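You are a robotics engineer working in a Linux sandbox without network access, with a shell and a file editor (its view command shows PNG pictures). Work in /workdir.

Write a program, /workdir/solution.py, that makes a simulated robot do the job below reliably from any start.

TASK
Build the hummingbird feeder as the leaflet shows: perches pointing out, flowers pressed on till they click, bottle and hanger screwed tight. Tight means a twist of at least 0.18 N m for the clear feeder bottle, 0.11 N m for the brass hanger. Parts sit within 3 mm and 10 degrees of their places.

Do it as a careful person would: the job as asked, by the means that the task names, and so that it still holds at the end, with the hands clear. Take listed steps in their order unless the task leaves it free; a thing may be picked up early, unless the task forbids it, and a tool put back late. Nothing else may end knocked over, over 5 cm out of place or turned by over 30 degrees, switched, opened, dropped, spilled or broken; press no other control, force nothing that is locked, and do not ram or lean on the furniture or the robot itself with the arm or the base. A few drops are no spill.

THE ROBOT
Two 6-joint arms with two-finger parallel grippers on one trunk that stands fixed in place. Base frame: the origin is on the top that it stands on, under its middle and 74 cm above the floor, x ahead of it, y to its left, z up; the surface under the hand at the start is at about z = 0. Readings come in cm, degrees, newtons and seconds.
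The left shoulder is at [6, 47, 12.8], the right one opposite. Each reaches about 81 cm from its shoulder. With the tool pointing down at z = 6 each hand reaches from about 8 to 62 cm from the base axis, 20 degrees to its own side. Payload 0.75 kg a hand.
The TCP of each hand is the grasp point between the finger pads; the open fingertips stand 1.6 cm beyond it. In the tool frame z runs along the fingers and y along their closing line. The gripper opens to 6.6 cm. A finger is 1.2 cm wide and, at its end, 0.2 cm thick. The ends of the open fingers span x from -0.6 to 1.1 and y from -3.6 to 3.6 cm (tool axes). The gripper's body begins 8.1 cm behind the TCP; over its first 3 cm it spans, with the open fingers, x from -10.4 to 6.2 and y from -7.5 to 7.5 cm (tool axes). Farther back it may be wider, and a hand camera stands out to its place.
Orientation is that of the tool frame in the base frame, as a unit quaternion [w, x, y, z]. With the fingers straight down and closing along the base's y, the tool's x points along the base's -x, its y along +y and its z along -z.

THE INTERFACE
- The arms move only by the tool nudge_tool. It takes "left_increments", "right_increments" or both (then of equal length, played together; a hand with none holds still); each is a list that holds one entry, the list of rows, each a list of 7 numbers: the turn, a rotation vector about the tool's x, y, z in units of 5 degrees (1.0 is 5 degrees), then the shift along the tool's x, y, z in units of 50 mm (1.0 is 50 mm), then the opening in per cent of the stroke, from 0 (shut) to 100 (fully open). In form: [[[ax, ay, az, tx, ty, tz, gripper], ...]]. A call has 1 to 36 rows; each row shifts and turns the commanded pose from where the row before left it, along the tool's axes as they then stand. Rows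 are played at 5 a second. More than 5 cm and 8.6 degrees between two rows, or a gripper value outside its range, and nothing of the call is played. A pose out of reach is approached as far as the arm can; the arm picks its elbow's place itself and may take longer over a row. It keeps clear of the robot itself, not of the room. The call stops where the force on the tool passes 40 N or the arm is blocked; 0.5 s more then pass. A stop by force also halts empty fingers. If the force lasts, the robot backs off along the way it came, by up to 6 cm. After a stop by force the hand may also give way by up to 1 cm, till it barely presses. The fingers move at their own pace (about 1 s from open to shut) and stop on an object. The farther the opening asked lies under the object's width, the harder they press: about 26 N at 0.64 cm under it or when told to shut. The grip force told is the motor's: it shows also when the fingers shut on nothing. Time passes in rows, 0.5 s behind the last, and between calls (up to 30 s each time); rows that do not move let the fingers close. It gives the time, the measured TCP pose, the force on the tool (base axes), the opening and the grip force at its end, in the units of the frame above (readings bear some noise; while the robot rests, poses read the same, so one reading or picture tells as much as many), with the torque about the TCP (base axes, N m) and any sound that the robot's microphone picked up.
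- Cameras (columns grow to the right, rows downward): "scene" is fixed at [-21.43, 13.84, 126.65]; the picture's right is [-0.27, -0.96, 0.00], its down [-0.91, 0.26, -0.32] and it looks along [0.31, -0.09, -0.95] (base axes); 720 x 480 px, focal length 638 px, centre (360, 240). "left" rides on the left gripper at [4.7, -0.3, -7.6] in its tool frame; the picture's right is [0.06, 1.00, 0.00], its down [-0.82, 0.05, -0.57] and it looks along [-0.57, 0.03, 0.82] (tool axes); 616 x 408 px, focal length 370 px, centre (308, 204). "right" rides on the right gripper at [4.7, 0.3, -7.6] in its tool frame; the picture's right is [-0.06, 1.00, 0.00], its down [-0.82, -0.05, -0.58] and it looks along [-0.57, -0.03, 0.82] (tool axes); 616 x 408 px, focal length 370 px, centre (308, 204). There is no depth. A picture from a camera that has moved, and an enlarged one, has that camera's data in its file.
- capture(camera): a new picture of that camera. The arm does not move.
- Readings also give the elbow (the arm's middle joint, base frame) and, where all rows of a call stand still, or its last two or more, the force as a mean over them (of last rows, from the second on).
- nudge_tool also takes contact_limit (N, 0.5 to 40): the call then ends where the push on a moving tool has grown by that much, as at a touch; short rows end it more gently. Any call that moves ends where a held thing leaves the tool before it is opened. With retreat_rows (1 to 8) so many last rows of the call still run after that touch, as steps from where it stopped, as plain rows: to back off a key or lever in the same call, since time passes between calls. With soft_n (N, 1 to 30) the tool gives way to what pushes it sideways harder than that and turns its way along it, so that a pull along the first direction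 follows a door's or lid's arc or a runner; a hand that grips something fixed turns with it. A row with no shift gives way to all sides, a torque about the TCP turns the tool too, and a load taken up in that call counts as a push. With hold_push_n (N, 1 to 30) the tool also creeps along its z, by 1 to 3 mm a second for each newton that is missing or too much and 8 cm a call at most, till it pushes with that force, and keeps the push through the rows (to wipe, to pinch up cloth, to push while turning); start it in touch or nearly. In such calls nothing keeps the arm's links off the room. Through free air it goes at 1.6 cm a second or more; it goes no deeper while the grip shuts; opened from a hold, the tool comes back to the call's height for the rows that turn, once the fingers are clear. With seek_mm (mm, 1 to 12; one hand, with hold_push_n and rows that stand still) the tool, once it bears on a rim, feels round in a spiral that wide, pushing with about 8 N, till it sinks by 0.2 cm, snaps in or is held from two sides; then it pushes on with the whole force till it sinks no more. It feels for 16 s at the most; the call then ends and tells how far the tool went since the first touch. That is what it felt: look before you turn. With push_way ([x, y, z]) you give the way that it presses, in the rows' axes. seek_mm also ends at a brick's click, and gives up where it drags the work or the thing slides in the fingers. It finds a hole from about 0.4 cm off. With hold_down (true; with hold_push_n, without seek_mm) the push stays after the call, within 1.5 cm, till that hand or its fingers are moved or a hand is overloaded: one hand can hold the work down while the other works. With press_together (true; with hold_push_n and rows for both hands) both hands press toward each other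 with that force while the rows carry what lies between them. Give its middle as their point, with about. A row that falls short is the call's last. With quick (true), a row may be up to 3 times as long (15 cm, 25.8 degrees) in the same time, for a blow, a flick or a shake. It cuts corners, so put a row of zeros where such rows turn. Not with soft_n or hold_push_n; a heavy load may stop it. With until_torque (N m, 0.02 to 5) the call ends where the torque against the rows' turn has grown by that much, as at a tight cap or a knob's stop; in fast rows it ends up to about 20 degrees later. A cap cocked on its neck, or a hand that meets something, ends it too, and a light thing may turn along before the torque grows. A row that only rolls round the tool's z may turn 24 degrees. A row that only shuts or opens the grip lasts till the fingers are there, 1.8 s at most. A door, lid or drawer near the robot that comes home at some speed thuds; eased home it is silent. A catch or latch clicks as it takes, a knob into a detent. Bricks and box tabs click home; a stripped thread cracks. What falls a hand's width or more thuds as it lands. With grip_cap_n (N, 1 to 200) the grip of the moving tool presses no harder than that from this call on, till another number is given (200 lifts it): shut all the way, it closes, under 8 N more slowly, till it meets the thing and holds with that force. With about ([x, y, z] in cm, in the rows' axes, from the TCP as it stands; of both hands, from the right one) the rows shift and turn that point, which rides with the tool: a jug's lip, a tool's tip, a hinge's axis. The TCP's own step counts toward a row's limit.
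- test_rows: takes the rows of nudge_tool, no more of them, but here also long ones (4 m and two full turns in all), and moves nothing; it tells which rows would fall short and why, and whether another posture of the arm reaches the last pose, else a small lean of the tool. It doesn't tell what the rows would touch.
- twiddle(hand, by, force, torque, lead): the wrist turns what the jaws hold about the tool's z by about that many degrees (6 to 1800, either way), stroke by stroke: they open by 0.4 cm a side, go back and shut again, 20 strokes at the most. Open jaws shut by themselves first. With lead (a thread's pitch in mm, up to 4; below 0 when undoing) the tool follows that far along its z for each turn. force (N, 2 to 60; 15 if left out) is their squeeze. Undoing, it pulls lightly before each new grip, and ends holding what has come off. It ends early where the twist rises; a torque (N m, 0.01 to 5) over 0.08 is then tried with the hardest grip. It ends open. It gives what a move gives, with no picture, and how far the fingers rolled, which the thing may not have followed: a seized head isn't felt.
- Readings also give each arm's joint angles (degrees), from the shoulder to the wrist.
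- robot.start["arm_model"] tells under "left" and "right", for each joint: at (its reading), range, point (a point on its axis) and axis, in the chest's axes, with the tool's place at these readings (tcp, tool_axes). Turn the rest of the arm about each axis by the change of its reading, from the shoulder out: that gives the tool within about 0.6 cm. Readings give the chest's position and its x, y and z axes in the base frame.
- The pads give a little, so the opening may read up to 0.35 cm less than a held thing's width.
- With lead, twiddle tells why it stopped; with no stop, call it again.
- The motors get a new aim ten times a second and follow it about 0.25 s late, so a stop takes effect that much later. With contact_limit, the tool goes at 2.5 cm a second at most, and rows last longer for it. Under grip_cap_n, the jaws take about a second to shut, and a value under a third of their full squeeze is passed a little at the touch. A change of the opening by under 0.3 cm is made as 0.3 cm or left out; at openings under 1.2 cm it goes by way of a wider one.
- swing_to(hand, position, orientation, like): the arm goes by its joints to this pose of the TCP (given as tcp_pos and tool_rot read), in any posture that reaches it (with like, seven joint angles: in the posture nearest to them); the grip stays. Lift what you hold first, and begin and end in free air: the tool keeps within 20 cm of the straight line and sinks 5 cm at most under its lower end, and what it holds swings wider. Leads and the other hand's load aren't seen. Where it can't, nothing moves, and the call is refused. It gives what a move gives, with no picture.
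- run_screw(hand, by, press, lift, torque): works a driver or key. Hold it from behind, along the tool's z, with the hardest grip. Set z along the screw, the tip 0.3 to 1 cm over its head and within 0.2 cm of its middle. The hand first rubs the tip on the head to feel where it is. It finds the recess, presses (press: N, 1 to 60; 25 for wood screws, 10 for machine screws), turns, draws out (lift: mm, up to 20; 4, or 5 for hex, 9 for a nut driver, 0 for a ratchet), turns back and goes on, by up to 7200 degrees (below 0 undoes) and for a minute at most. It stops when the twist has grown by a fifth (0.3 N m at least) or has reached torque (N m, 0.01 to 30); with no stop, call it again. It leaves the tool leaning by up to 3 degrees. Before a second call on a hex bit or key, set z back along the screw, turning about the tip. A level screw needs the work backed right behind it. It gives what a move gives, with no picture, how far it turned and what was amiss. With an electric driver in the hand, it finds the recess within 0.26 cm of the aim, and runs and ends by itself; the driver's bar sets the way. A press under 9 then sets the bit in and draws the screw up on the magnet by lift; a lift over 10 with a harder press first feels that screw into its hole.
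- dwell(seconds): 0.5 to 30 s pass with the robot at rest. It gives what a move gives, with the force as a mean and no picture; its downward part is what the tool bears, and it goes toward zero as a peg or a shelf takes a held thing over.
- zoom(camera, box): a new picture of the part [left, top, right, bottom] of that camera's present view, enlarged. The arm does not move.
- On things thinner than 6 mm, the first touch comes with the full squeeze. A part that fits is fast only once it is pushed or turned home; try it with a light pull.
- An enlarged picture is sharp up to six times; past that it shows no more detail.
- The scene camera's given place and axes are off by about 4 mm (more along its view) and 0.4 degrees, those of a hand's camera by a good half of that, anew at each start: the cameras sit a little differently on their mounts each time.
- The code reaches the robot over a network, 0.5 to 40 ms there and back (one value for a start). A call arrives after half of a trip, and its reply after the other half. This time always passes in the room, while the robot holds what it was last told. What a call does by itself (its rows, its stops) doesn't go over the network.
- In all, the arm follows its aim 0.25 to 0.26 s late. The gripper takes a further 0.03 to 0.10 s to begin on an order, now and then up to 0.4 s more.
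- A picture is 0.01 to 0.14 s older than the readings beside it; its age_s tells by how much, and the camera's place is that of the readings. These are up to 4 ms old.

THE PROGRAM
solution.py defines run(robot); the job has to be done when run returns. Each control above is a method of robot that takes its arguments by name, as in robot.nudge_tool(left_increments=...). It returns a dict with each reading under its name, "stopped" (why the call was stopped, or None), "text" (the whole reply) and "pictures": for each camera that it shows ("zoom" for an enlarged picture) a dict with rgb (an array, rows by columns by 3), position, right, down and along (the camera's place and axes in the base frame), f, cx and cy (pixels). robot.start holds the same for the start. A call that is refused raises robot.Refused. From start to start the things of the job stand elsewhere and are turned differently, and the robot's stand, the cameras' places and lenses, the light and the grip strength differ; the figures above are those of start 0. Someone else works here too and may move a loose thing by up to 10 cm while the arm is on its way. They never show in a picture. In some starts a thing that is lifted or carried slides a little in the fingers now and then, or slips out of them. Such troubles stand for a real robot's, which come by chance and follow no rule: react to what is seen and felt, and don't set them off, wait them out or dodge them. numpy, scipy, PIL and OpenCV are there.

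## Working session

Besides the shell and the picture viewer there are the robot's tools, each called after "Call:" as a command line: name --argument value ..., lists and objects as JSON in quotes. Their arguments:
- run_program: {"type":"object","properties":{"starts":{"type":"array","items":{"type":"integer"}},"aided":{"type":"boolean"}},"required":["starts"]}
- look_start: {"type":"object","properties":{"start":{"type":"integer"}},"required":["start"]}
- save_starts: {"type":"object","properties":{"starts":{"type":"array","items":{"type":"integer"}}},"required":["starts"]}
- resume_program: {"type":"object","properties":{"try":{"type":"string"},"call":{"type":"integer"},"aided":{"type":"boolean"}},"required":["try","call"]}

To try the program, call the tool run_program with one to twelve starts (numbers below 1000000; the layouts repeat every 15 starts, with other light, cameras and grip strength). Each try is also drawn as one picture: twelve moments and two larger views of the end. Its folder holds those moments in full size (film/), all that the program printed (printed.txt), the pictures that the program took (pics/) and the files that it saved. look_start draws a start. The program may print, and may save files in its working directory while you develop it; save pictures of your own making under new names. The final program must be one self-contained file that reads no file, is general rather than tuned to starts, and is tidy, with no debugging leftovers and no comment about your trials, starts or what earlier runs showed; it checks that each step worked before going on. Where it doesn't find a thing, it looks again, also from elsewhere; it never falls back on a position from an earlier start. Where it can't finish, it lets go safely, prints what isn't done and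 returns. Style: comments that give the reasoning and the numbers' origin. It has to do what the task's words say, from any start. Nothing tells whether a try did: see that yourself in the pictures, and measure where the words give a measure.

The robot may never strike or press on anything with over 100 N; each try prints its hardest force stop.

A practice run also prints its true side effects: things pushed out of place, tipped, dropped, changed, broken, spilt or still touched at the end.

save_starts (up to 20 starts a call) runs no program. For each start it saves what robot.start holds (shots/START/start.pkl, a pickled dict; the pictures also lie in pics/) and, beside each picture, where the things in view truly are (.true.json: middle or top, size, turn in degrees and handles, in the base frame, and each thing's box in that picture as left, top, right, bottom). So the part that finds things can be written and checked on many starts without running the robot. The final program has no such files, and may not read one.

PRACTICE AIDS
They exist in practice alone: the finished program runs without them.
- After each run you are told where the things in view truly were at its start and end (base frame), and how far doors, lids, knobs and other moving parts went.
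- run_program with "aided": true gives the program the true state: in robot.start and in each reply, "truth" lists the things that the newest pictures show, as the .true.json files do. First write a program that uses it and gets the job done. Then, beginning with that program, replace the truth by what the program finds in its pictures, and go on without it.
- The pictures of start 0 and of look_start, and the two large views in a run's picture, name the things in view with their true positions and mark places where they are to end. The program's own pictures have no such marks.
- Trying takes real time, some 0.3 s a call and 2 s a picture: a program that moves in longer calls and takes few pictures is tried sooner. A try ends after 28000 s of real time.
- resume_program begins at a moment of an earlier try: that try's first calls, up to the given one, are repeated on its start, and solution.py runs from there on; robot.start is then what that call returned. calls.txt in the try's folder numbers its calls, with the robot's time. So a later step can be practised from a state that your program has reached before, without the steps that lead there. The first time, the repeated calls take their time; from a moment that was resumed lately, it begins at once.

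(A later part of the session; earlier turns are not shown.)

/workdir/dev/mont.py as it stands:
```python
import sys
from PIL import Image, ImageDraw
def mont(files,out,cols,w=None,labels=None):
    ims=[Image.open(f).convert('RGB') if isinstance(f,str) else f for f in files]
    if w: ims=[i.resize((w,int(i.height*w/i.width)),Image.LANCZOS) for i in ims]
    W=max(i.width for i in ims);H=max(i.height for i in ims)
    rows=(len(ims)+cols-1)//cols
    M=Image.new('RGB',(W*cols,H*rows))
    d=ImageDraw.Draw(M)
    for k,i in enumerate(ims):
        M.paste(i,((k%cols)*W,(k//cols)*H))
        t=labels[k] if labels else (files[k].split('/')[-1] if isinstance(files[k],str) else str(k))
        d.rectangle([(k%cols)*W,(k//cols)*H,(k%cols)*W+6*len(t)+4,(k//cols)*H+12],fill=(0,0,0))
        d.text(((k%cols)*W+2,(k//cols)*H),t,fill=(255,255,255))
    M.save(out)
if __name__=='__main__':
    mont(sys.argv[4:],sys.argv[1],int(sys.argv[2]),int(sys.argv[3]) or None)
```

```bash
cd /workdir; cat src/i_job.py; cat dev/trace.py; cat dev/late.py dev/tr.sh dev/replay.py dev/ed.py
```

```text
# ----------------------------------------------------------------------------
# The job, in the leaflet's order.
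# ----------------------------------------------------------------------------

BOTTLE_Z = DECK_Z + 0.4  # on the gasket
MODEL["feeder"] = MODEL["base"] + [Solid(solid.points + BOTTLE_Z * EZ, solid.colour) for solid in MODEL["bottle"]]

# Each part's seats on the base, and the height of the tip that it goes over.
# The leaflet draws each flower with a petal 18 degrees off its peg's line.
SEATS = dict(perch=([upright(*PEG_R * heading(k * FIFTH)[:2], TAB_Z, k * FIFTH) for k in range(5)], PEG_Z),
             flower=([upright(*NIPPLE_R * heading(k * FIFTH)[:2], DECK_Z, 18 * DEG) for k in range(5)], NIPPLE_Z),
             gasket=([upright(0, 0, DECK_Z + 0.45)], NECK_Z), bottle=([upright(0, 0, BOTTLE_Z)], NECK_Z),
             cup=([upright(0, 0, BOTTLE_Z + LID_Z + 0.1)], BOTTLE_Z + STUD_Z),
             hanger=([upright(0, 0, BOTTLE_Z + LID_Z + 2.1)], BOTTLE_Z + STUD_Z))

# The twist to reach (N m; the task's figure times 1.6, plus the wrist's friction), the
# push (N) that keeps the feeder from turning on the table meanwhile, and a stroke's turn.
SCREWS = dict(bottle=(0.30, 20), hanger=(0.21, 15))


class Builder(Worker):
    def free_seats(self, kind):
        return [seat for seat in SEATS[kind][0] if all(
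            thing.kind != kind or norm(thing.frame[:2, 3] - seat[:2, 3]) > 1 for thing in self.room.built)]

    def seat_efforts(self, arm, kind, grip, base):
        """For each free seat, the effort and the pose of its handiest turn."""
        points, posts, out = hand_points(GRIPS[kind].release), self.room.posts(base=base), []
        for seat in self.free_seats(kind):
            # With the camera over the base's middle, a picture shows the part and its seat together.
            outward = seat[:3, 3] * (1, 1, 0) / max(norm(seat[:2, 3]), 1)
            out.append(min(((self.effort(arm, base @ turned @ grip, points, posts, 52.5)
                             + 1.5 * (norm(outward) - turned[:3, 0] @ outward), turned)
                            for turned in turns_of(kind, seat)), key=lambda option: option[0]))
        return out

    def choose(self, kind):
        """The easiest arm, part, grip and seat; or None, after making the base or a part handier."""
        room, points, takes, plans = self.room, hand_points(GRIPS[kind].opening), [], []
        things = [thing for thing in room.loose if thing.kind == kind]
        user = min(self.arms, key=lambda arm: norm(room.base.frame[:3, 3] - arm.shoulder))
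        for arm, (rank, pitch) in product(self.arms, enumerate(GRIPS[kind].pitches)):
            grip = grip_pose(kind, pitch)
            effort, thing, frame = min(((self.effort(arm, frame @ grip, points, room.posts(thing)), thing, frame)
                                        for thing in things for frame in turns_of(kind, thing.frame)),
                                       key=lambda option: option[0])
            if effort < np.inf:
                takes.append((effort + 0.6 * rank, arm, grip))
                plans += [(takes[-1][0] + more + 2 * (arm is not self.busy), arm, thing, frame, grip, seat)
                          for more, seat in self.seat_efforts(arm, kind, grip, room.base.frame) if more < np.inf]
        if plans:
            _, arm, thing, thing.frame, grip, seat = min(plans, key=lambda plan: plan[0])
            return arm, thing, grip, seat
        if takes and len(SEATS[kind][0]) > 1:
            _, arm, grip = min(takes, key=lambda take: take[0])
            here = flat(room.base.frame)
            gains = {turn: sum(1 / (3 + effort) for effort, _ in
                               self.seat_efforts(arm, kind, grip, here @ upright(0, 0, 0, turn * DEG))) * (1 - abs(turn) / 900)
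                     for turn in range(-150, 151, 15)}
            if max(gains.values()) > 0:
                return self.shift_base(here @ upright(0, 0, 0, max(gains, key=gains.get) * DEG))
        return self.shift(things[0], user)

    def see_both(self, arm, seat):
        """One picture of the held part and the base. Returns how far (cm) the part is beside its seat."""
        view = arm.look()
        place = self.see_load(arm, view)
        if not self.see_base(view):
            raise Trouble("the base is no longer where it was")
        return norm(offset(self.room.base.frame @ seat, place)[:2])

    def enter(self, arm, seat, grip):
        """Lines the held part up by sight and starts it over its peg. Returns the hand's pose at the seat."""
        def goal(place):
            return flat(self.room.base.frame, self.room.base.frame[2, 3]) @ place @ inv(arm.load.frame)

        kind = arm.load.kind
        entry = SEATS[kind][1] - seat[2, 3]
        self.travel(arm, raised(goal(seat), entry + 2.5))
        self.see_both(arm, seat)
        slide = offset(inv(grip), arm.load.frame)
        if norm(slide[:2]) > (0.25 if kind in SCREWS else 0.6) or norm(slide[3:5]) > (3 if kind in SCREWS else 12) * DEG:
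            raise Trouble(f"the {kind} has slid in the fingers")
        # The picture tells least along the camera's line of sight, so later tries aim beside it.
        for aside in ((0, 0), (0, 0), (0.1, 0), (-0.1, 0), (0, 0.1), (0, -0.1)):
            aimed = seat @ pose((*aside, 0))
            # The parts go on with 0.13 cm of error and no more; the arm repeats to about 0.06 cm.
            for allowed in (0.07, 0.09, 0.11, 0.13):
                if not arm.approach(raised(goal(aimed), entry + 0.25), 0.06):
                    raise Trouble(f"the {kind} met something above its seat")
                if self.see_both(arm, aimed) < allowed:
                    break
            home = arm.goal.copy()
            home[2, 3] = goal(aimed)[2, 3]
            # Half a centimetre on, a part that has missed bears about 10 N and lags behind.
            # One that lags less stands on the tip's slope, and slides on with a little more.
            for push in (0, 4):
                if not arm.lean(push, raised(home, entry - 0.55)) or arm.hand[2, 3] - arm.goal[2, 3] > 0.48:
                    break
                if arm.hand[2, 3] - arm.goal[2, 3] < 0.2:
                    return home
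            arm.relax()
            self.move(arm, raised(arm.hand, 1.2), pace=1)
            self.see_both(arm, seat)
        raise Trouble(f"the {kind} will not go on")

    def press(self, arm):
        """Presses a flower till it clicks: at about 12 N; past 20 N it slides in the fingers."""
        for push in (10, 15, 20):
            if not arm.clicked:
                arm.lean(push)
        if not arm.clicked:
            raise Trouble("the flower did not click")

    def twist(self, arm):
        """The torque (N m) with which the last joint's spring drives a screw in."""
        return STIFFNESS[5] * wrap(arm.joints - arm.inverse(arm.aim))[5]

    def stroke(self, arm, thing, push, angle, limit, steps):
        """Turns a screw in by steps, under a push. Returns the twists; two in a row at the limit end it."""
        arm.lean(push)
        twists = []
        while len(twists) < steps and arm.joints[5] - angle > arm.range[0, 5] + 3 * DEG:
            if not arm.roll(angle) or not self.holds(arm):
                raise Trouble(f"the {thing.kind} can't be turned")
            twists.append(self.twist(arm))
            thing.frame = upright(0, 0, thing.frame[2, 3], yaw_of(inv(self.room.base.frame) @ arm.hand @ arm.load.frame))
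            if twists[-1] > limit + 0.04 or min([0, *twists][-2:]) > limit:
                break
        return twists

    def screw(self, arm, thing):
        """Runs a screw down and tightens it, with a new grip by sight for each stroke.

        The push lends the feeder the friction on the table that bears the twist. Under
        a light one it spins before the thread comes to harm, so those steps can be long.
        """
        wanted, push = SCREWS[thing.kind]
        snug = False
        for _ in range(12):
            if snug:
                twists = self.stroke(arm, thing, push, 4 * DEG, wanted, 12)
                if sum(twist > wanted for twist in twists) >= 2 or max(twists) > wanted + 0.04:
                    return
                push = min(push + 3, 26)
            else:
                twists = self.stroke(arm, thing, 6, 20 * DEG, 0.09, 18)
            snug = max([0, *twists[-2:]]) > 0.09 and (len(twists) < 2 or min(twists[-2:]) > 0.09 or twists[-1] > 0.13)
            self.let_go(arm)
            arm = self.take_again(thing)
        raise Trouble(f"the {thing.kind} does not get tight")

    def fetch(self, kind):
        """Brings a part and starts it over its peg. Returns the arm, or None if it only made ready."""
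        room = self.room
        if not any(thing.kind == kind for thing in room.loose):
            self.search(kind, room.base.frame[:3, 3])
            if not any(thing.kind == kind for thing in room.loose):
                raise Trouble(f"no {kind} is to be found")
        plan = self.choose(kind)
        if plan is None:
            return None
        arm, thing, grip, seat = plan
        self.take(arm, thing, grip)
        self.see_load(arm, arm.look())
        arm.clicked = False
        home = self.enter(arm, seat, grip)
        room.built.append(Thing(kind, seat))
        if kind not in SCREWS:
            arm.lean(0 if kind == "gasket" else 4, home, pace=0.5)
        return arm

    def see_seated(self, view, thing):
        """Fits a built-in part. Returns its pose on the base, or None if it is not on its seat."""
        room, kind = self.room, thing.kind
        if not self.see_base(view):
            raise Trouble("the base is no longer where it was")
        others = [("base", room.base.frame), *((other.kind, room.base.frame @ other.frame) for other in room.built
                                               if other is not thing and other.kind != "gasket")]
        fit = locate(view, kind, room.base.frame @ thing.frame, (0.1, 0.1, 0.3, 1, 1, 6 if LOOKS[kind][4] else 0.01), others)
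        return inv(room.base.frame) @ fit.place if fit.quality > 0.4 else None

    def take_again(self, thing):
        """Grips a part anew that is on its seat but not yet home. Returns the arm."""
        room, kind = self.room, thing.kind
        points, posts = hand_points(GRIPS[kind].release), room.posts(thing)
        ways = []
        for arm, seat, (rank, pitch) in product(self.arms, turns_of(kind, thing.frame), enumerate(GRIPS[kind].pitches)):
            grip = grip_pose(kind, pitch)
            tool = room.base.frame @ seat @ grip
            # A screw is taken with the wrist wound back, but short of its stop, for a long stroke.
            wound = wrap(arm.inverse(tool)[5] + 20 * DEG) * (kind in SCREWS)
            ways.append((self.effort(arm, tool, points, posts) + rank - wound + 3 * (arm is not self.busy), arm, seat, grip))
        _, arm, seat, grip = min(ways, key=lambda way: way[0])
        thing.frame, arm.opening = seat, GRIPS[kind].release
        self.travel(arm, raised(room.base.frame @ seat @ grip, 5))
        seen = self.see_seated(arm.look(), thing)
        if seen is None:
            room.built.remove(thing)
            raise Trouble(f"the {kind} is not on its seat")
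        frame = room.base.frame @ upright(*seat[:2, 3], seen[2, 3], yaw_of(seen))
        self.move(arm, raised(frame @ grip, 2.2))
        arm.approach(frame @ grip, 0.1, 3)
        self.close(arm, kind, frame, grip)
        if kind not in SCREWS:
            arm.lean(0 if kind == "gasket" else 4, room.base.frame @ seat @ grip, pace=0.5)
        return arm

    def add(self, kind):
        """Builds in one part, or finishes one, and checks by sight that it is on its seat."""
        room = self.room
        arm = self.take_again(room.built[-1]) if room.built and not room.built[-1].fast else self.fetch(kind)
        if arm is None:
            return
        thing = room.built[-1]
        if kind == "flower":
            self.press(arm)
        elif kind in SCREWS:
            self.screw(arm, thing)
        arm = self.busy
        self.let_go(arm)
        seen = self.see_seated(arm.look(), thing)
        if seen is None:
            raise Trouble(f"the {kind} is not seen on its seat")
        thing.fast = True

    def recover(self):
        """Gets the hand clear and empty after a trouble, and looks how things now stand."""
        arm, room = self.busy, self.room
        if arm is None:
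            return
        load, near, seated = arm.load, arm.hand[:3, 3], bool(room.built) and not room.built[-1].fast
        arm.relax()
        if self.holds(arm) and not seated:
            arm.go(raised(arm.hand, 3), pace=1.5)
            with suppress(Trouble):
                self.see_load(arm, arm.look())
            with suppress(Trouble):
                self.refind_base()
            if self.holds(arm):
                self.lay_aside(arm)
        arm.grip(GRIPS[load.kind].release if load else arm.opening)
        arm.load = None
        arm.go(raised(arm.hand, 5), pace=2)
        if load and self.count(load.kind) < LOOKS[load.kind][0]:
            self.search(load.kind, near)
        self.refind_base()

    def missing(self, kind):
        return len(SEATS[kind][0]) - sum(thing.kind == kind and thing.fast for thing in self.room.built)

    def build(self):
        self.get_bearings()
        for kind in SEATS:
            ready, troubled = kind not in ("perch", "gasket"), False
            for _ in range(2 * len(SEATS[kind][0]) + 5):
                try:
                    if troubled:
                        self.recover()
                    troubled = False
                    if not ready:
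                        group = [thing.frame[:3, 3] for thing in self.room.loose
                                 if (thing.kind in ("perch", "flower")) == (kind == "perch")]
                        self.make_room(min(self.arms, key=lambda arm: norm(np.mean(group, axis=0) - arm.shoulder)))
                    ready = True
                    if self.missing(kind):
                        self.add(kind)
                except Trouble as trouble:
                    print(trouble)
                    troubled = True
            if self.missing(kind):
                raise Trouble(f"the {kind} could not be built in")
        self.park(self.busy)


def run(robot):
    Builder(robot).build()

# ---- dev tracing (not part of the final program)
import pickle,time,traceback
np.set_printoptions(precision=2, suppress=True, linewidth=200)
LOG=[];TXT=[]
def say(*a): TXT.append('%d %s'%(LOG[-1]['n'],' '.join(str(x) for x in a)))
class Spy:
    def __init__(s,r): s.r=r;s.start=r.start;s.Refused=r.Refused;s.n=0;LOG.append(dict(n=0,call='start',kw={},r=r.start))
    def __getattr__(s,name):
        def f(**kw):
            s.n+=1;out=getattr(s.r,name)(**kw)
            LOG.append(dict(n=s.n,call=name,kw=kw,r=out))
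            if name!='capture' and (out['stopped'] or 'heard' in out['text'] or 'out of reach' in out['text'] or 'short' in out['text']): say('   !!',out['stopped'],ext(out)[:300])
            return out
        return f
def ext(r): return ' | '.join(l for l in r['text'].split('\n') if not l.startswith(('left_','right_','chest','time','left joints','right joints')))
def o6(a,b): return offset(a,b)*[10,10,10,57.3,57.3,57.3]
DEPTH=[0]
_locate=locate
def locate(view,kind,frame,spread,others=(),*a,**k):
    f=_locate(view,kind,frame,spread,others,*a,**k)
    if not DEPTH[0]:
        say('      fit',kind,'q%.2f'%f.quality,o6(frame,f.place).round(1))
        LOG[view.n].setdefault('fits',[]).append((kind,f.frame,[(n,inv(view.camera)@p) for n,p in others],inv(view.camera)@frame,spread,f.quality))
    return f
_find=find
def find(views,kind):
    DEPTH[0]+=1
    try: out=_find(views,kind)
    finally: DEPTH[0]-=1
    say('   find',kind,' '.join('(%.1f %.1f q%.2f)'%(*f.place[:2,3],f.quality) for f in out));return out
_cal=calibrate
def calibrate(S,b):
    out=_cal(S,b);say('calib',out[1].round(1),out[0][:2,3],[(a.slip/DEG).round(1) for a in {s[0].side:s[0] for s in S}.values()]);return out
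def wrapm(cls,name,pre=None,post=None):
    f=getattr(cls,name)
    def g(self,*a,**k):
        if pre: pre(self,*a,**k)
        out=f(self,*a,**k)
        if post: post(self,out,*a,**k)
        return out
    setattr(cls,name,g)
def st(A):
    r=A.reply;k=A.side+'_';return 'p%s e%s F%s w%.2f'%(A.hand[:3,3].round(1),((A.hand[:3,3]-A.goal[:3,3])*10).round(1),np.array(r.get(k+'mean force',r[k+'ft_force'])),A.width)
def _look(A,v):
    v.n=len(LOG)-1;LOG[-1].update(state=dict(slip=A.slip.copy(),mount=A.mount.copy(),gain=A.gain.copy(),width=A.width))
wrapm(Arm,'look',post=_look)
wrapm(Arm,'approach',pre=lambda A,*a,**k:setattr(A,'n0',len(LOG)),post=lambda A,o,*a,**k:say('    approach x%d'%(len(LOG)-A.n0),st(A)))
wrapm(Arm,'lean',post=lambda A,o,p,*a,**k:say('    lean',p,st(A)))
wrapm(Arm,'grip',post=lambda A,o,p,*a,**k:say('    grip',p,'w',A.width,A.reply[A.side+'_grasp_force']))
wrapm(Arm,'roll',post=lambda A,o,p,*a,**k:say('    roll %.0f tw %.3f M %.2f'%(p/DEG,STIFFNESS[5]*wrap(A.joints-A.inverse(A.aim))[5],A.reply[A.side+'_moment'][2]),st(A)))
wrapm(Worker,'travel',post=lambda s,o,A,g:say('   travel',A.side,st(A),'yaw %.0f'%(A.split(g)[5]/DEG)))
wrapm(Worker,'take',pre=lambda s,A,t,g:say(' TAKE',t.kind,A.side,t.frame[:2,3],'pitch %.0f'%(np.arcsin(g[2,0])/DEG)))
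wrapm(Worker,'shift',pre=lambda s,t,*a:say('SHIFT',t.kind))
wrapm(Worker,'shift_base',pre=lambda s,g:say('SHIFT BASE',o6(flat(s.room.base.frame),g),g[:2,3]))
wrapm(Worker,'search',pre=lambda s,*a:say('SEARCH',*a))
wrapm(Worker,'see_load',post=lambda s,o,A,v:say('     load vs taken',o6(A.taken,A.load.frame).round(1)))
wrapm(Builder,'see_both',post=lambda s,o,*a:say('     miss %.2f'%o))
def snap(s):
    R=s.room;t=lambda x:x and (x.kind,x.frame.copy())
    LOG[-1]['room']=dict(base=t(R.base),rest=t(R.rest),leaflet=R.leaflet,loose=[t(x) for x in R.loose],built=[t(x) for x in R.built],arms=[dict(slip=A.slip.copy(),mount=A.mount.copy(),joints=A.joints.copy(),gain=A.gain.copy()) for A in s.arms],busy=s.busy and s.busy.side)
wrapm(Builder,'add',pre=lambda s,k:(say('ADD',k,'cpu %.0f'%time.process_time()),snap(s)))
wrapm(Builder,'recover',pre=lambda s,*a:say('RECOVER'))
_print=print
def print(*a): say('PRINT',*a);_print(LOG[-1]['n'],*a)
_run=run
def run(robot):
    try: _run(Spy(robot))
    except Exception: say(traceback.format_exc());_print(traceback.format_exc()[-500:])
    finally:
        say('END cpu %.0f'%time.process_time());open('trace.txt','w').write('\n'.join(TXT)+'\n')
        for e in LOG[1:]:
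            for p in e['r'].get('pictures',{}).values(): p['rgb']=cv2.imencode('.png',p['rgb'])[1]
        pickle.dump(LOG,open('log.pkl','wb'))

# dev: skip perches and flowers
_gb=Worker.get_bearings
def gb(s):
    _gb(s)
    for k in ('perch','flower'): s.room.built+=[Thing(k,f) for f in SEATS[k][0]]
    for t in s.room.built: t.fast=True
Worker.get_bearings=gb
#!/bin/sh
exec python3 /workdir/dev/tr.py "$@"
# replay(run, upto) -> Builder in the state it had when asking for call upto+1 (code must make the same calls)
from vlib import *
load('a','b','c','d','e','f','g','h','i',g=globals())
class Done(BaseException): pass
class Fake:
    Refused=ValueError
    def __init__(s,L,upto): s.L=L;s.n=0;s.start=L[0]['r'];s.upto=upto
    def __getattr__(s,name):
        def f(**kw):
            if s.n>=min(s.upto,len(s.L)-1): raise Done
            s.n+=1;e=s.L[s.n];assert e['call']==name,(s.n,name)
            r=dict(e['r']);r['pictures']={k:dict(p,rgb=cv2.imdecode(p['rgb'],1)) for k,p in r.get('pictures',{}).items()}
            return r
        return f
def replay(run,upto):
    B=Builder(Fake(log(run),upto))
    try: B.build()
    except Done: pass
    except Trouble as t: print('trouble',t)
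    return B
def restore(run,n):
    """state from the snapshot at an ADD"""
    L=log(run);B=Builder(Fake(L,0));S=L[n]['room'];T=lambda x:x and Thing(*x);R=B.room
    R.base,R.rest,R.leaflet=T(S['base']),T(S['rest']),S['leaflet'];R.loose=[T(x) for x in S['loose']];R.built=[T(x) for x in S['built']]
    for t in R.built: t.fast=True
    for A,s in zip(B.arms,S['arms']):
        A.__dict__.update(s)
        if A.side==S['busy']: B.busy=A
    return B
def sub(path, old, new):
    path='/workdir/src/'+path
    s=open(path).read()
    assert s.count(old)==1,(path,old[:80],s.count(old))
    open(path,'w').write(s.replace(old,new))
def between(path,a,b,new):
    path='/workdir/src/'+path
    s=open(path).read()
    i=s.index(a);j=s.index(b,i) if b else len(s)
    open(path,'w').write(s[:i]+new+s[j:])
```

```bash
cd /workdir; ls runs | tail -12; ls runs/024_start1; cat dev/tr.py; dev/tr.sh 024_start7 0 2000 'ADD|PRINT|RECOVER|SEARCH|SHIFT|!!' | cut -c1-150 | head -70
```

```text
020_start0
021_start0
022_start0
023_start0
023_start1
023_start3
024_start1
024_start13
024_start7
024_start8
025_start1
025_start3
calls.txt
film
film.png
log.pkl
pics
printed.txt
solution.py
trace.txt
import sys,re,glob
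run,a,b=sys.argv[1],int(sys.argv[2]),int(sys.argv[3]);pat=sys.argv[4] if len(sys.argv)>4 else '.'
out=[];tw=[]
for l in open(glob.glob('/workdir/runs/%s*/trace.txt'%run)[0]):
    m=re.match(r'(\d+) +(.*)',l)
    if not m or not a<=int(m[1])<=b or 'load vs' in l: continue
    n,t=m[1],re.sub(r' +',' ',m[2]).replace('[ ','[').replace('-0. ','0 ').replace('-0.]','0]').replace(' 0. ',' 0 ').replace('0.','.')if not m[2].startswith(('tra','app','lean','roll','TAKE','find')) else re.sub(r' +',' ',m[2]).replace('[ ','[')
    if t.startswith('roll') and not t.startswith('roll -'):
        w=t.split();v='%d'%round(float(w[3])*100)
        if out and out[-1][1].startswith('tw'): out[-1][1]+=' '+v
        else: out.append([n,'tw(%s) %s'%(w[1],v)])
        continue
    if t.startswith('fit') and out and out[-1][0]==n and out[-1][1].split(' q')[0]==t.split(' q')[0]:
        q=lambda s:float(s.split(' q')[1].split()[0])
        if q(t)>q(out[-1][1])+(.06 if 'base' not in t and 'feeder' not in t else 0): out[-1][1]=t
        continue
    out.append([n,t])
for n,t in out:
    if re.search(pat,t): print(n,t[:150])
47 SHIFT BASE [8.08 -35.14 0 . 0 . ] [17.95 1.58]
58 ADD perch cpu 29
87 ADD perch cpu 31
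112 ADD perch cpu 32
142 ADD perch cpu 33
167 ADD perch cpu 34
194 ADD flower cpu 35
215 !! None head pan, tilt: [-7.9, 68.8] | heard: snap
219 ADD flower cpu 39
236 !! None head pan, tilt: [-7.9, 68.8] | heard: snap
240 ADD flower cpu 41
259 !! None head pan, tilt: [-7.9, 68.8] | heard: snap
263 ADD flower cpu 43
281 !! None head pan, tilt: [-7.9, 68.8] | heard: snap
285 ADD flower cpu 45
304 !! None head pan, tilt: [-7.9, 68.8] | heard: snap
308 SHIFT BASE [-46.35 18.75 0 . 0 . ] [17.57 -3.38]
320 ADD gasket cpu 48
338 ADD bottle cpu 49
542 ADD cup cpu 65
566 ADD hanger cpu 71
816 PRINT the hanger does not get tight
816 RECOVER
821 ADD hanger cpu 90
1076 PRINT the hanger does not get tight
1076 RECOVER
1081 ADD hanger cpu 105
```

```bash
cd /workdir; cat dev/xg.py; grep -h "grip\|lost\|force" runs/025_*/trace.txt | head -30; cat dev/vlib.py; cat dev/fits.py
```

```text
def build(s):
    s.get_bearings();R=s.room;A=s.arms[1];home=[t for t in R.loose if t.kind=='gasket'][0].frame.copy();out=[]
    for w,deep in [(w,d) for d in (.25,.6) for w in (3.0,2.6,2.2)]*2:
        GRIPS['gasket']=GRIPS['gasket']._replace(width=w,on_pad=(.3,1.42-deep));MODEL['held gasket']=make_gasket(w)
        T=[t for t in R.loose if t.kind=='gasket']
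        if not T: T=[Thing('gasket',home.copy())];R.loose+=T
        t=T[0];t.frame=upright(*t.frame[:3,3],yaw_of(R.rest.frame));g=grip_pose('gasket',0)
        try: s.take(A,t,g)
        except Trouble as e: out.append('w%.1f d%.2f %s'%(w,deep,str(e)[:40]));A.load=None;A.grip(5.4);A.go(raised(A.hand,4));continue
        f0=LOG[-2]['r']['right_grasp_force'];f1=A.reply['right_grasp_force']
        s.move(A,raised(A.goal,4),pace=3.5);A.look();f2=A.reply['right_grasp_force']
        out.append('w%.1f d%.2f F %.1f %.1f %.1f w%.2f'%(w,deep,f0,f1,f2,A.width))
        s.move(A,raised(t.frame@g,1));A.approach(raised(t.frame@g,.05),.1,2);s.let_go(A);R.loose.append(t)
    _print(' | '.join(out))
Builder.build=build
50     grip 3.0 w 2.59 2.3
51     grip 5.4 w 5.44 0.1
57     grip 2.6 w 2.48 4.1
64     grip 4.3 w 4.28 0.1
70     grip 2.2 w 2.14 8.2
77     grip 4.3 w 4.36 0.0
84     grip 3.0 w 2.84 2.5
91     grip 4.3 w 4.36 0.0
97     grip 2.6 w 2.61 3.2
104     grip 4.3 w 4.3 0.0
111     grip 2.2 w 2.25 6.7
113     grip 5.4 w 5.38 0.1
119     grip 3.0 w 3.02 1.6
126     grip 4.3 w 4.34 0.0
132     grip 2.6 w 2.54 3.3
139     grip 4.3 w 4.34 0.1
145     grip 2.2 w 2.14 7.6
153     grip 4.3 w 4.34 0.1
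159     grip 3.0 w 2.88 1.9
166     grip 4.3 w 4.28 0.0
172     grip 2.6 w 2.66 2.6
179     grip 4.3 w 4.27 0.2
185     grip 2.2 w 2.32 5.3
192     grip 4.3 w 4.32 0.1
50     grip 3.0 w 2.86 0.1
58     grip 4.3 w 4.34 0.0
64     grip 2.6 w 2.56 3.7
72     grip 4.3 w 4.34 0.1
78     grip 2.2 w 2.35 5.1
85     grip 4.3 w 4.3 0.1
import pickle,sys,glob
sys.path.insert(0,'/workdir/dev')
from mont import mont
from PIL import Image
def load(*names,g=None):
    for n in names:
        f=glob.glob(f'/workdir/src/{n}*.py')[0]; exec(compile(open(f).read(),f,'exec'),g)
    g['np'].set_printoptions(precision=2,suppress=True,linewidth=170)
def overlay(g,view,solids,frame,others=(),scale=2,crop=True,pad=25,img=None,size=None):
    cv2=g['cv2'];np=g['np']
    o=g['Outline'](view,solids,frame,others,3.0);sh,su=o.match(view,2.5)
    im=np.clip(view.rgb,0,255).astype(np.uint8)
    x0=y0=0
    if crop and len(o.pixels):
        x0,y0=np.maximum(o.pixels.min(0)-pad,0).astype(int);x1,y1=(o.pixels.max(0)+pad).astype(int);im=im[y0:y1,x0:x1]
    if size: scale=min(size[0]/im.shape[1],size[1]/im.shape[0])
    im=cv2.resize(im,None,fx=scale,fy=scale,interpolation=cv2.INTER_CUBIC) if img is None else np.array(img)
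    for p,s,u,f in zip(o.pixels,sh,su,o.faint):
        q=((p-[x0,y0]+.5)*scale-.5)*16
        col=((0,255,255) if not f else (80,140,255)) if u>.3 and abs(s)<1.2 else (255,255,255) if not f else (255,0,255)
        cv2.circle(im,(int(q[0]),int(q[1])),14,col,-1,cv2.LINE_AA,4)
    return Image.fromarray(im)
def log(run): return pickle.load(open(glob.glob(f'/workdir/runs/{run}*/log.pkl')[0],'rb'))
# fits.py RUN cols call... : overlay of logged fits (call numbers); suffix r = raw picture
from vlib import *
import types
load('a','b','c','d','e','f','g','h','i',g=globals())
def views(run):
    L=log(run);rob=types.SimpleNamespace(start=L[0]['r']);arms={s:Arm(rob,s) for s in('left','right')}
    def get(n):
        e=L[n];A=arms[e['kw']['camera']];A.__dict__.update(e['state']);p=dict(e['r']['pictures'][A.side]);p['rgb']=cv2.imdecode(p['rgb'],1)
        return View(p,A),e
    return L,get
if __name__=='__main__':
    L,get=views(sys.argv[1]);ims=[];lab=[]
    for a in sys.argv[3:]:
        v,e=get(int(a.rstrip('r')));im=Image.fromarray(np.clip(v.rgb,0,255).astype(np.uint8));last={}
        for f in e.get('fits',[]): last.setdefault(f[0],f)
        for n,f,o,g,sp,q in last.values() if a[-1]!='r' else (): im=overlay(globals(),v,MODEL[n],f,[v.fingers]+[(MODEL[k],p) for k,p in o],scale=1,crop=False,img=im)
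        ims.append(im);lab.append(a+' '+' '.join('%s %.2f'%(f[0],f[5]) for f in last.values()))
    mont(ims,'/workdir/dev/m1.png',int(sys.argv[2]),min(616,1260//int(sys.argv[2])),labels=lab)
```

```bash
cd /workdir; dev/tr.sh 024_start7 566 830 'tw|fit|miss' | cut -c1-120 | head -60; echo; dev/tr.sh 024_start1 0 2000 'ADD h|ADD b|PRINT|tw' | cut -c1-120 | head -40
```

```text
566 fit feeder q.74 [-.4 .2 -.1 0 -.1 1.4]
566 fit cup q.81 [.5 .4 -2.4 .1 .6 0 ]
568 fit hanger q.94 [.8 -1.1 -.2 0 0 .3]
574 fit hanger q.86 [.5 0 .4 .4 .8 1. ]
576 fit hanger q.77 [.4 0 .4 .3 .9 .9]
576 fit feeder q.82 [.3 -.4 0 .1 0 1.6]
576 miss .08
581 fit hanger q.62 [.6 0 .2 .3 .8 .9]
581 fit feeder q.88 [-.2 0 0 0 -.1 0 ]
581 miss .09
586 fit hanger q.59 [.6 0 .2 .3 .7 .9]
586 fit feeder q.91 [. 0 . 0 -.1 0 ]
586 miss .16
591 fit hanger q.63 [.6 0 .2 .3 .7 .9]
591 fit feeder q.89 [0 .1 .1 0 -.1 0 ]
591 miss .07
594 tw(20) 11 12
600 fit feeder q.99 [-.2 .3 -.2 0 0 -.2]
600 fit hanger q.67 [.5 -.2 3.6 .2 -.1 .9]
605 tw(4) 12 10 11 10 12 12 10 8 7 13 10 11
621 fit feeder q.79 [-.8 -.7 0 .1 -.1 -.6]
621 fit hanger q.68 [.4 0 3.1 -.1 -.2 8.8]
626 tw(4) 10 12 13 11 10 10 12 12 12 12 12 8
642 fit feeder q.88 [-.3 .3 .1 0 . .1]
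642 fit hanger q.70 [.2 0 2.7 .4 -.3 -8.9]
647 tw(20) 16
652 fit feeder q.93 [.1 -.2 0 0 0 -.1]
652 fit hanger q.71 [.3 -.1 3. .3 -.3 -.1]
657 tw(4) 13 13 12 11 14 14 14 10 9 14 13 12
673 fit feeder q.87 [-.6 .9 -.2 .1 0 .3]
673 fit hanger q.66 [. .3 2.1 .1 -.3 -1.1]
678 tw(4) 16 13 16 16 14 13 11 12 12 13 11 12
694 fit feeder q.90 [-1.5 .8 0 . -.1 .2]
694 fit hanger q.68 [.3 0 2.8 0 -.1 -1.7]
699 tw(4) 13 11 11 14 13 16 11 11 13 13 14 9
715 fit feeder q.68 [-1. .9 0 0 0 .3]
715 fit hanger q.71 [.3 .1 2.2 .3 -.1 2. ]
720 tw(20) 13 14
726 fit feeder q.85 [-1.3 .1 -.1 .1 0 -.2]
726 fit hanger q.74 [.3 .1 2. .3 -.2 -.9]
733 tw(4) 14 14 14 14 14 15 14 13 12 13 12 12
749 fit feeder q.71 [-1.3 1.4 -.2 .1 -.1 -.2]
749 fit hanger q.70 [.2 .4 1.8 0 -.2 1.1]
754 tw(4) 11 12 14 11 11 14 15 16 10 12 13 15
770 fit feeder q.88 [-1. .8 -.1 0 0 .3]
770 fit hanger q.65 [.2 .1 2. 0 -.2 -11.8]
775 tw(4) 14 15 12 15 14 14 14 15 13 13 15 12
791 fit feeder q.70 [-.4 -.2 -.1 0 . 0 ]
791 fit hanger q.64 [.2 .2 1.9 .3 -.2 8.2]
796 tw(4) 14 15 13 14 13 16 13 14 15 11 13 14
812 fit feeder q.93 [0 -.1 0 0 0 .1]
812 fit hanger q.69 [.2 -.2 1.9 0 -.3 1.3]
821 fit feeder q.96 [. .4 .1 0 . 0 ]
823 fit feeder q.89 [-.3 0 0 0 0 -.2]
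823 fit hanger q.69 [. -.1 1.8 .5 -.2 .4]
828 tw(20) 17

315 PRINT the gasket is not seen in the fingers
335 PRINT the gasket is no longer where it was
347 PRINT the gasket is not seen in the fingers
367 PRINT the gasket is no longer where it was
395 ADD bottle cpu 55
411 tw(20) 5 7 7 10 8 6 6 5 10
432 tw(20) 7 7 11 7 4 7 5 10 7 8 8 6 8 8 9
459 tw(20) 10 12
470 tw(4) 4 6 9 10 10 10 13 5 9 11 8 9
491 tw(20) 12 9 8 9 8 10 10
507 tw(4) 9 12 11 15 14 16 32 48
537 ADD hanger cpu 69
553 tw(20) 9 12 8 8
566 tw(20) 8 4 8 8 9 6 9 10 7
579 PRINT the base is no longer where it was
584 ADD hanger cpu 78
591 tw(20) 11 6 8 8 7 10 10
607 tw(4) 12 10 8 8 9 14 10 8 8 8 7 8
630 tw(20) 12 8 9 9 8 11 10
641 PRINT the base is no longer where it was
646 ADD hanger cpu 85
653 tw(20) 12 14
664 tw(4) 13 12 8 12 13 13 9 11 11 10 11 7
686 tw(20) 11 7 11 8 12 10
701 tw(4) 12 9 5 10 11 10 10 6 11 9 7 9
722 tw(20) 9 10 8 12 12
736 tw(4) 7 10 12 8 12 10 9 9 11 10 10 10
752 PRINT the hanger is not on its seat
757 ADD hanger cpu 94
792 PRINT no hanger is to be found
792 ADD hanger cpu 99
826 PRINT no hanger is to be found
826 ADD hanger cpu 103
860 PRINT no hanger is to be found
860 ADD hanger cpu 108
894 PRINT no hanger is to be found
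```

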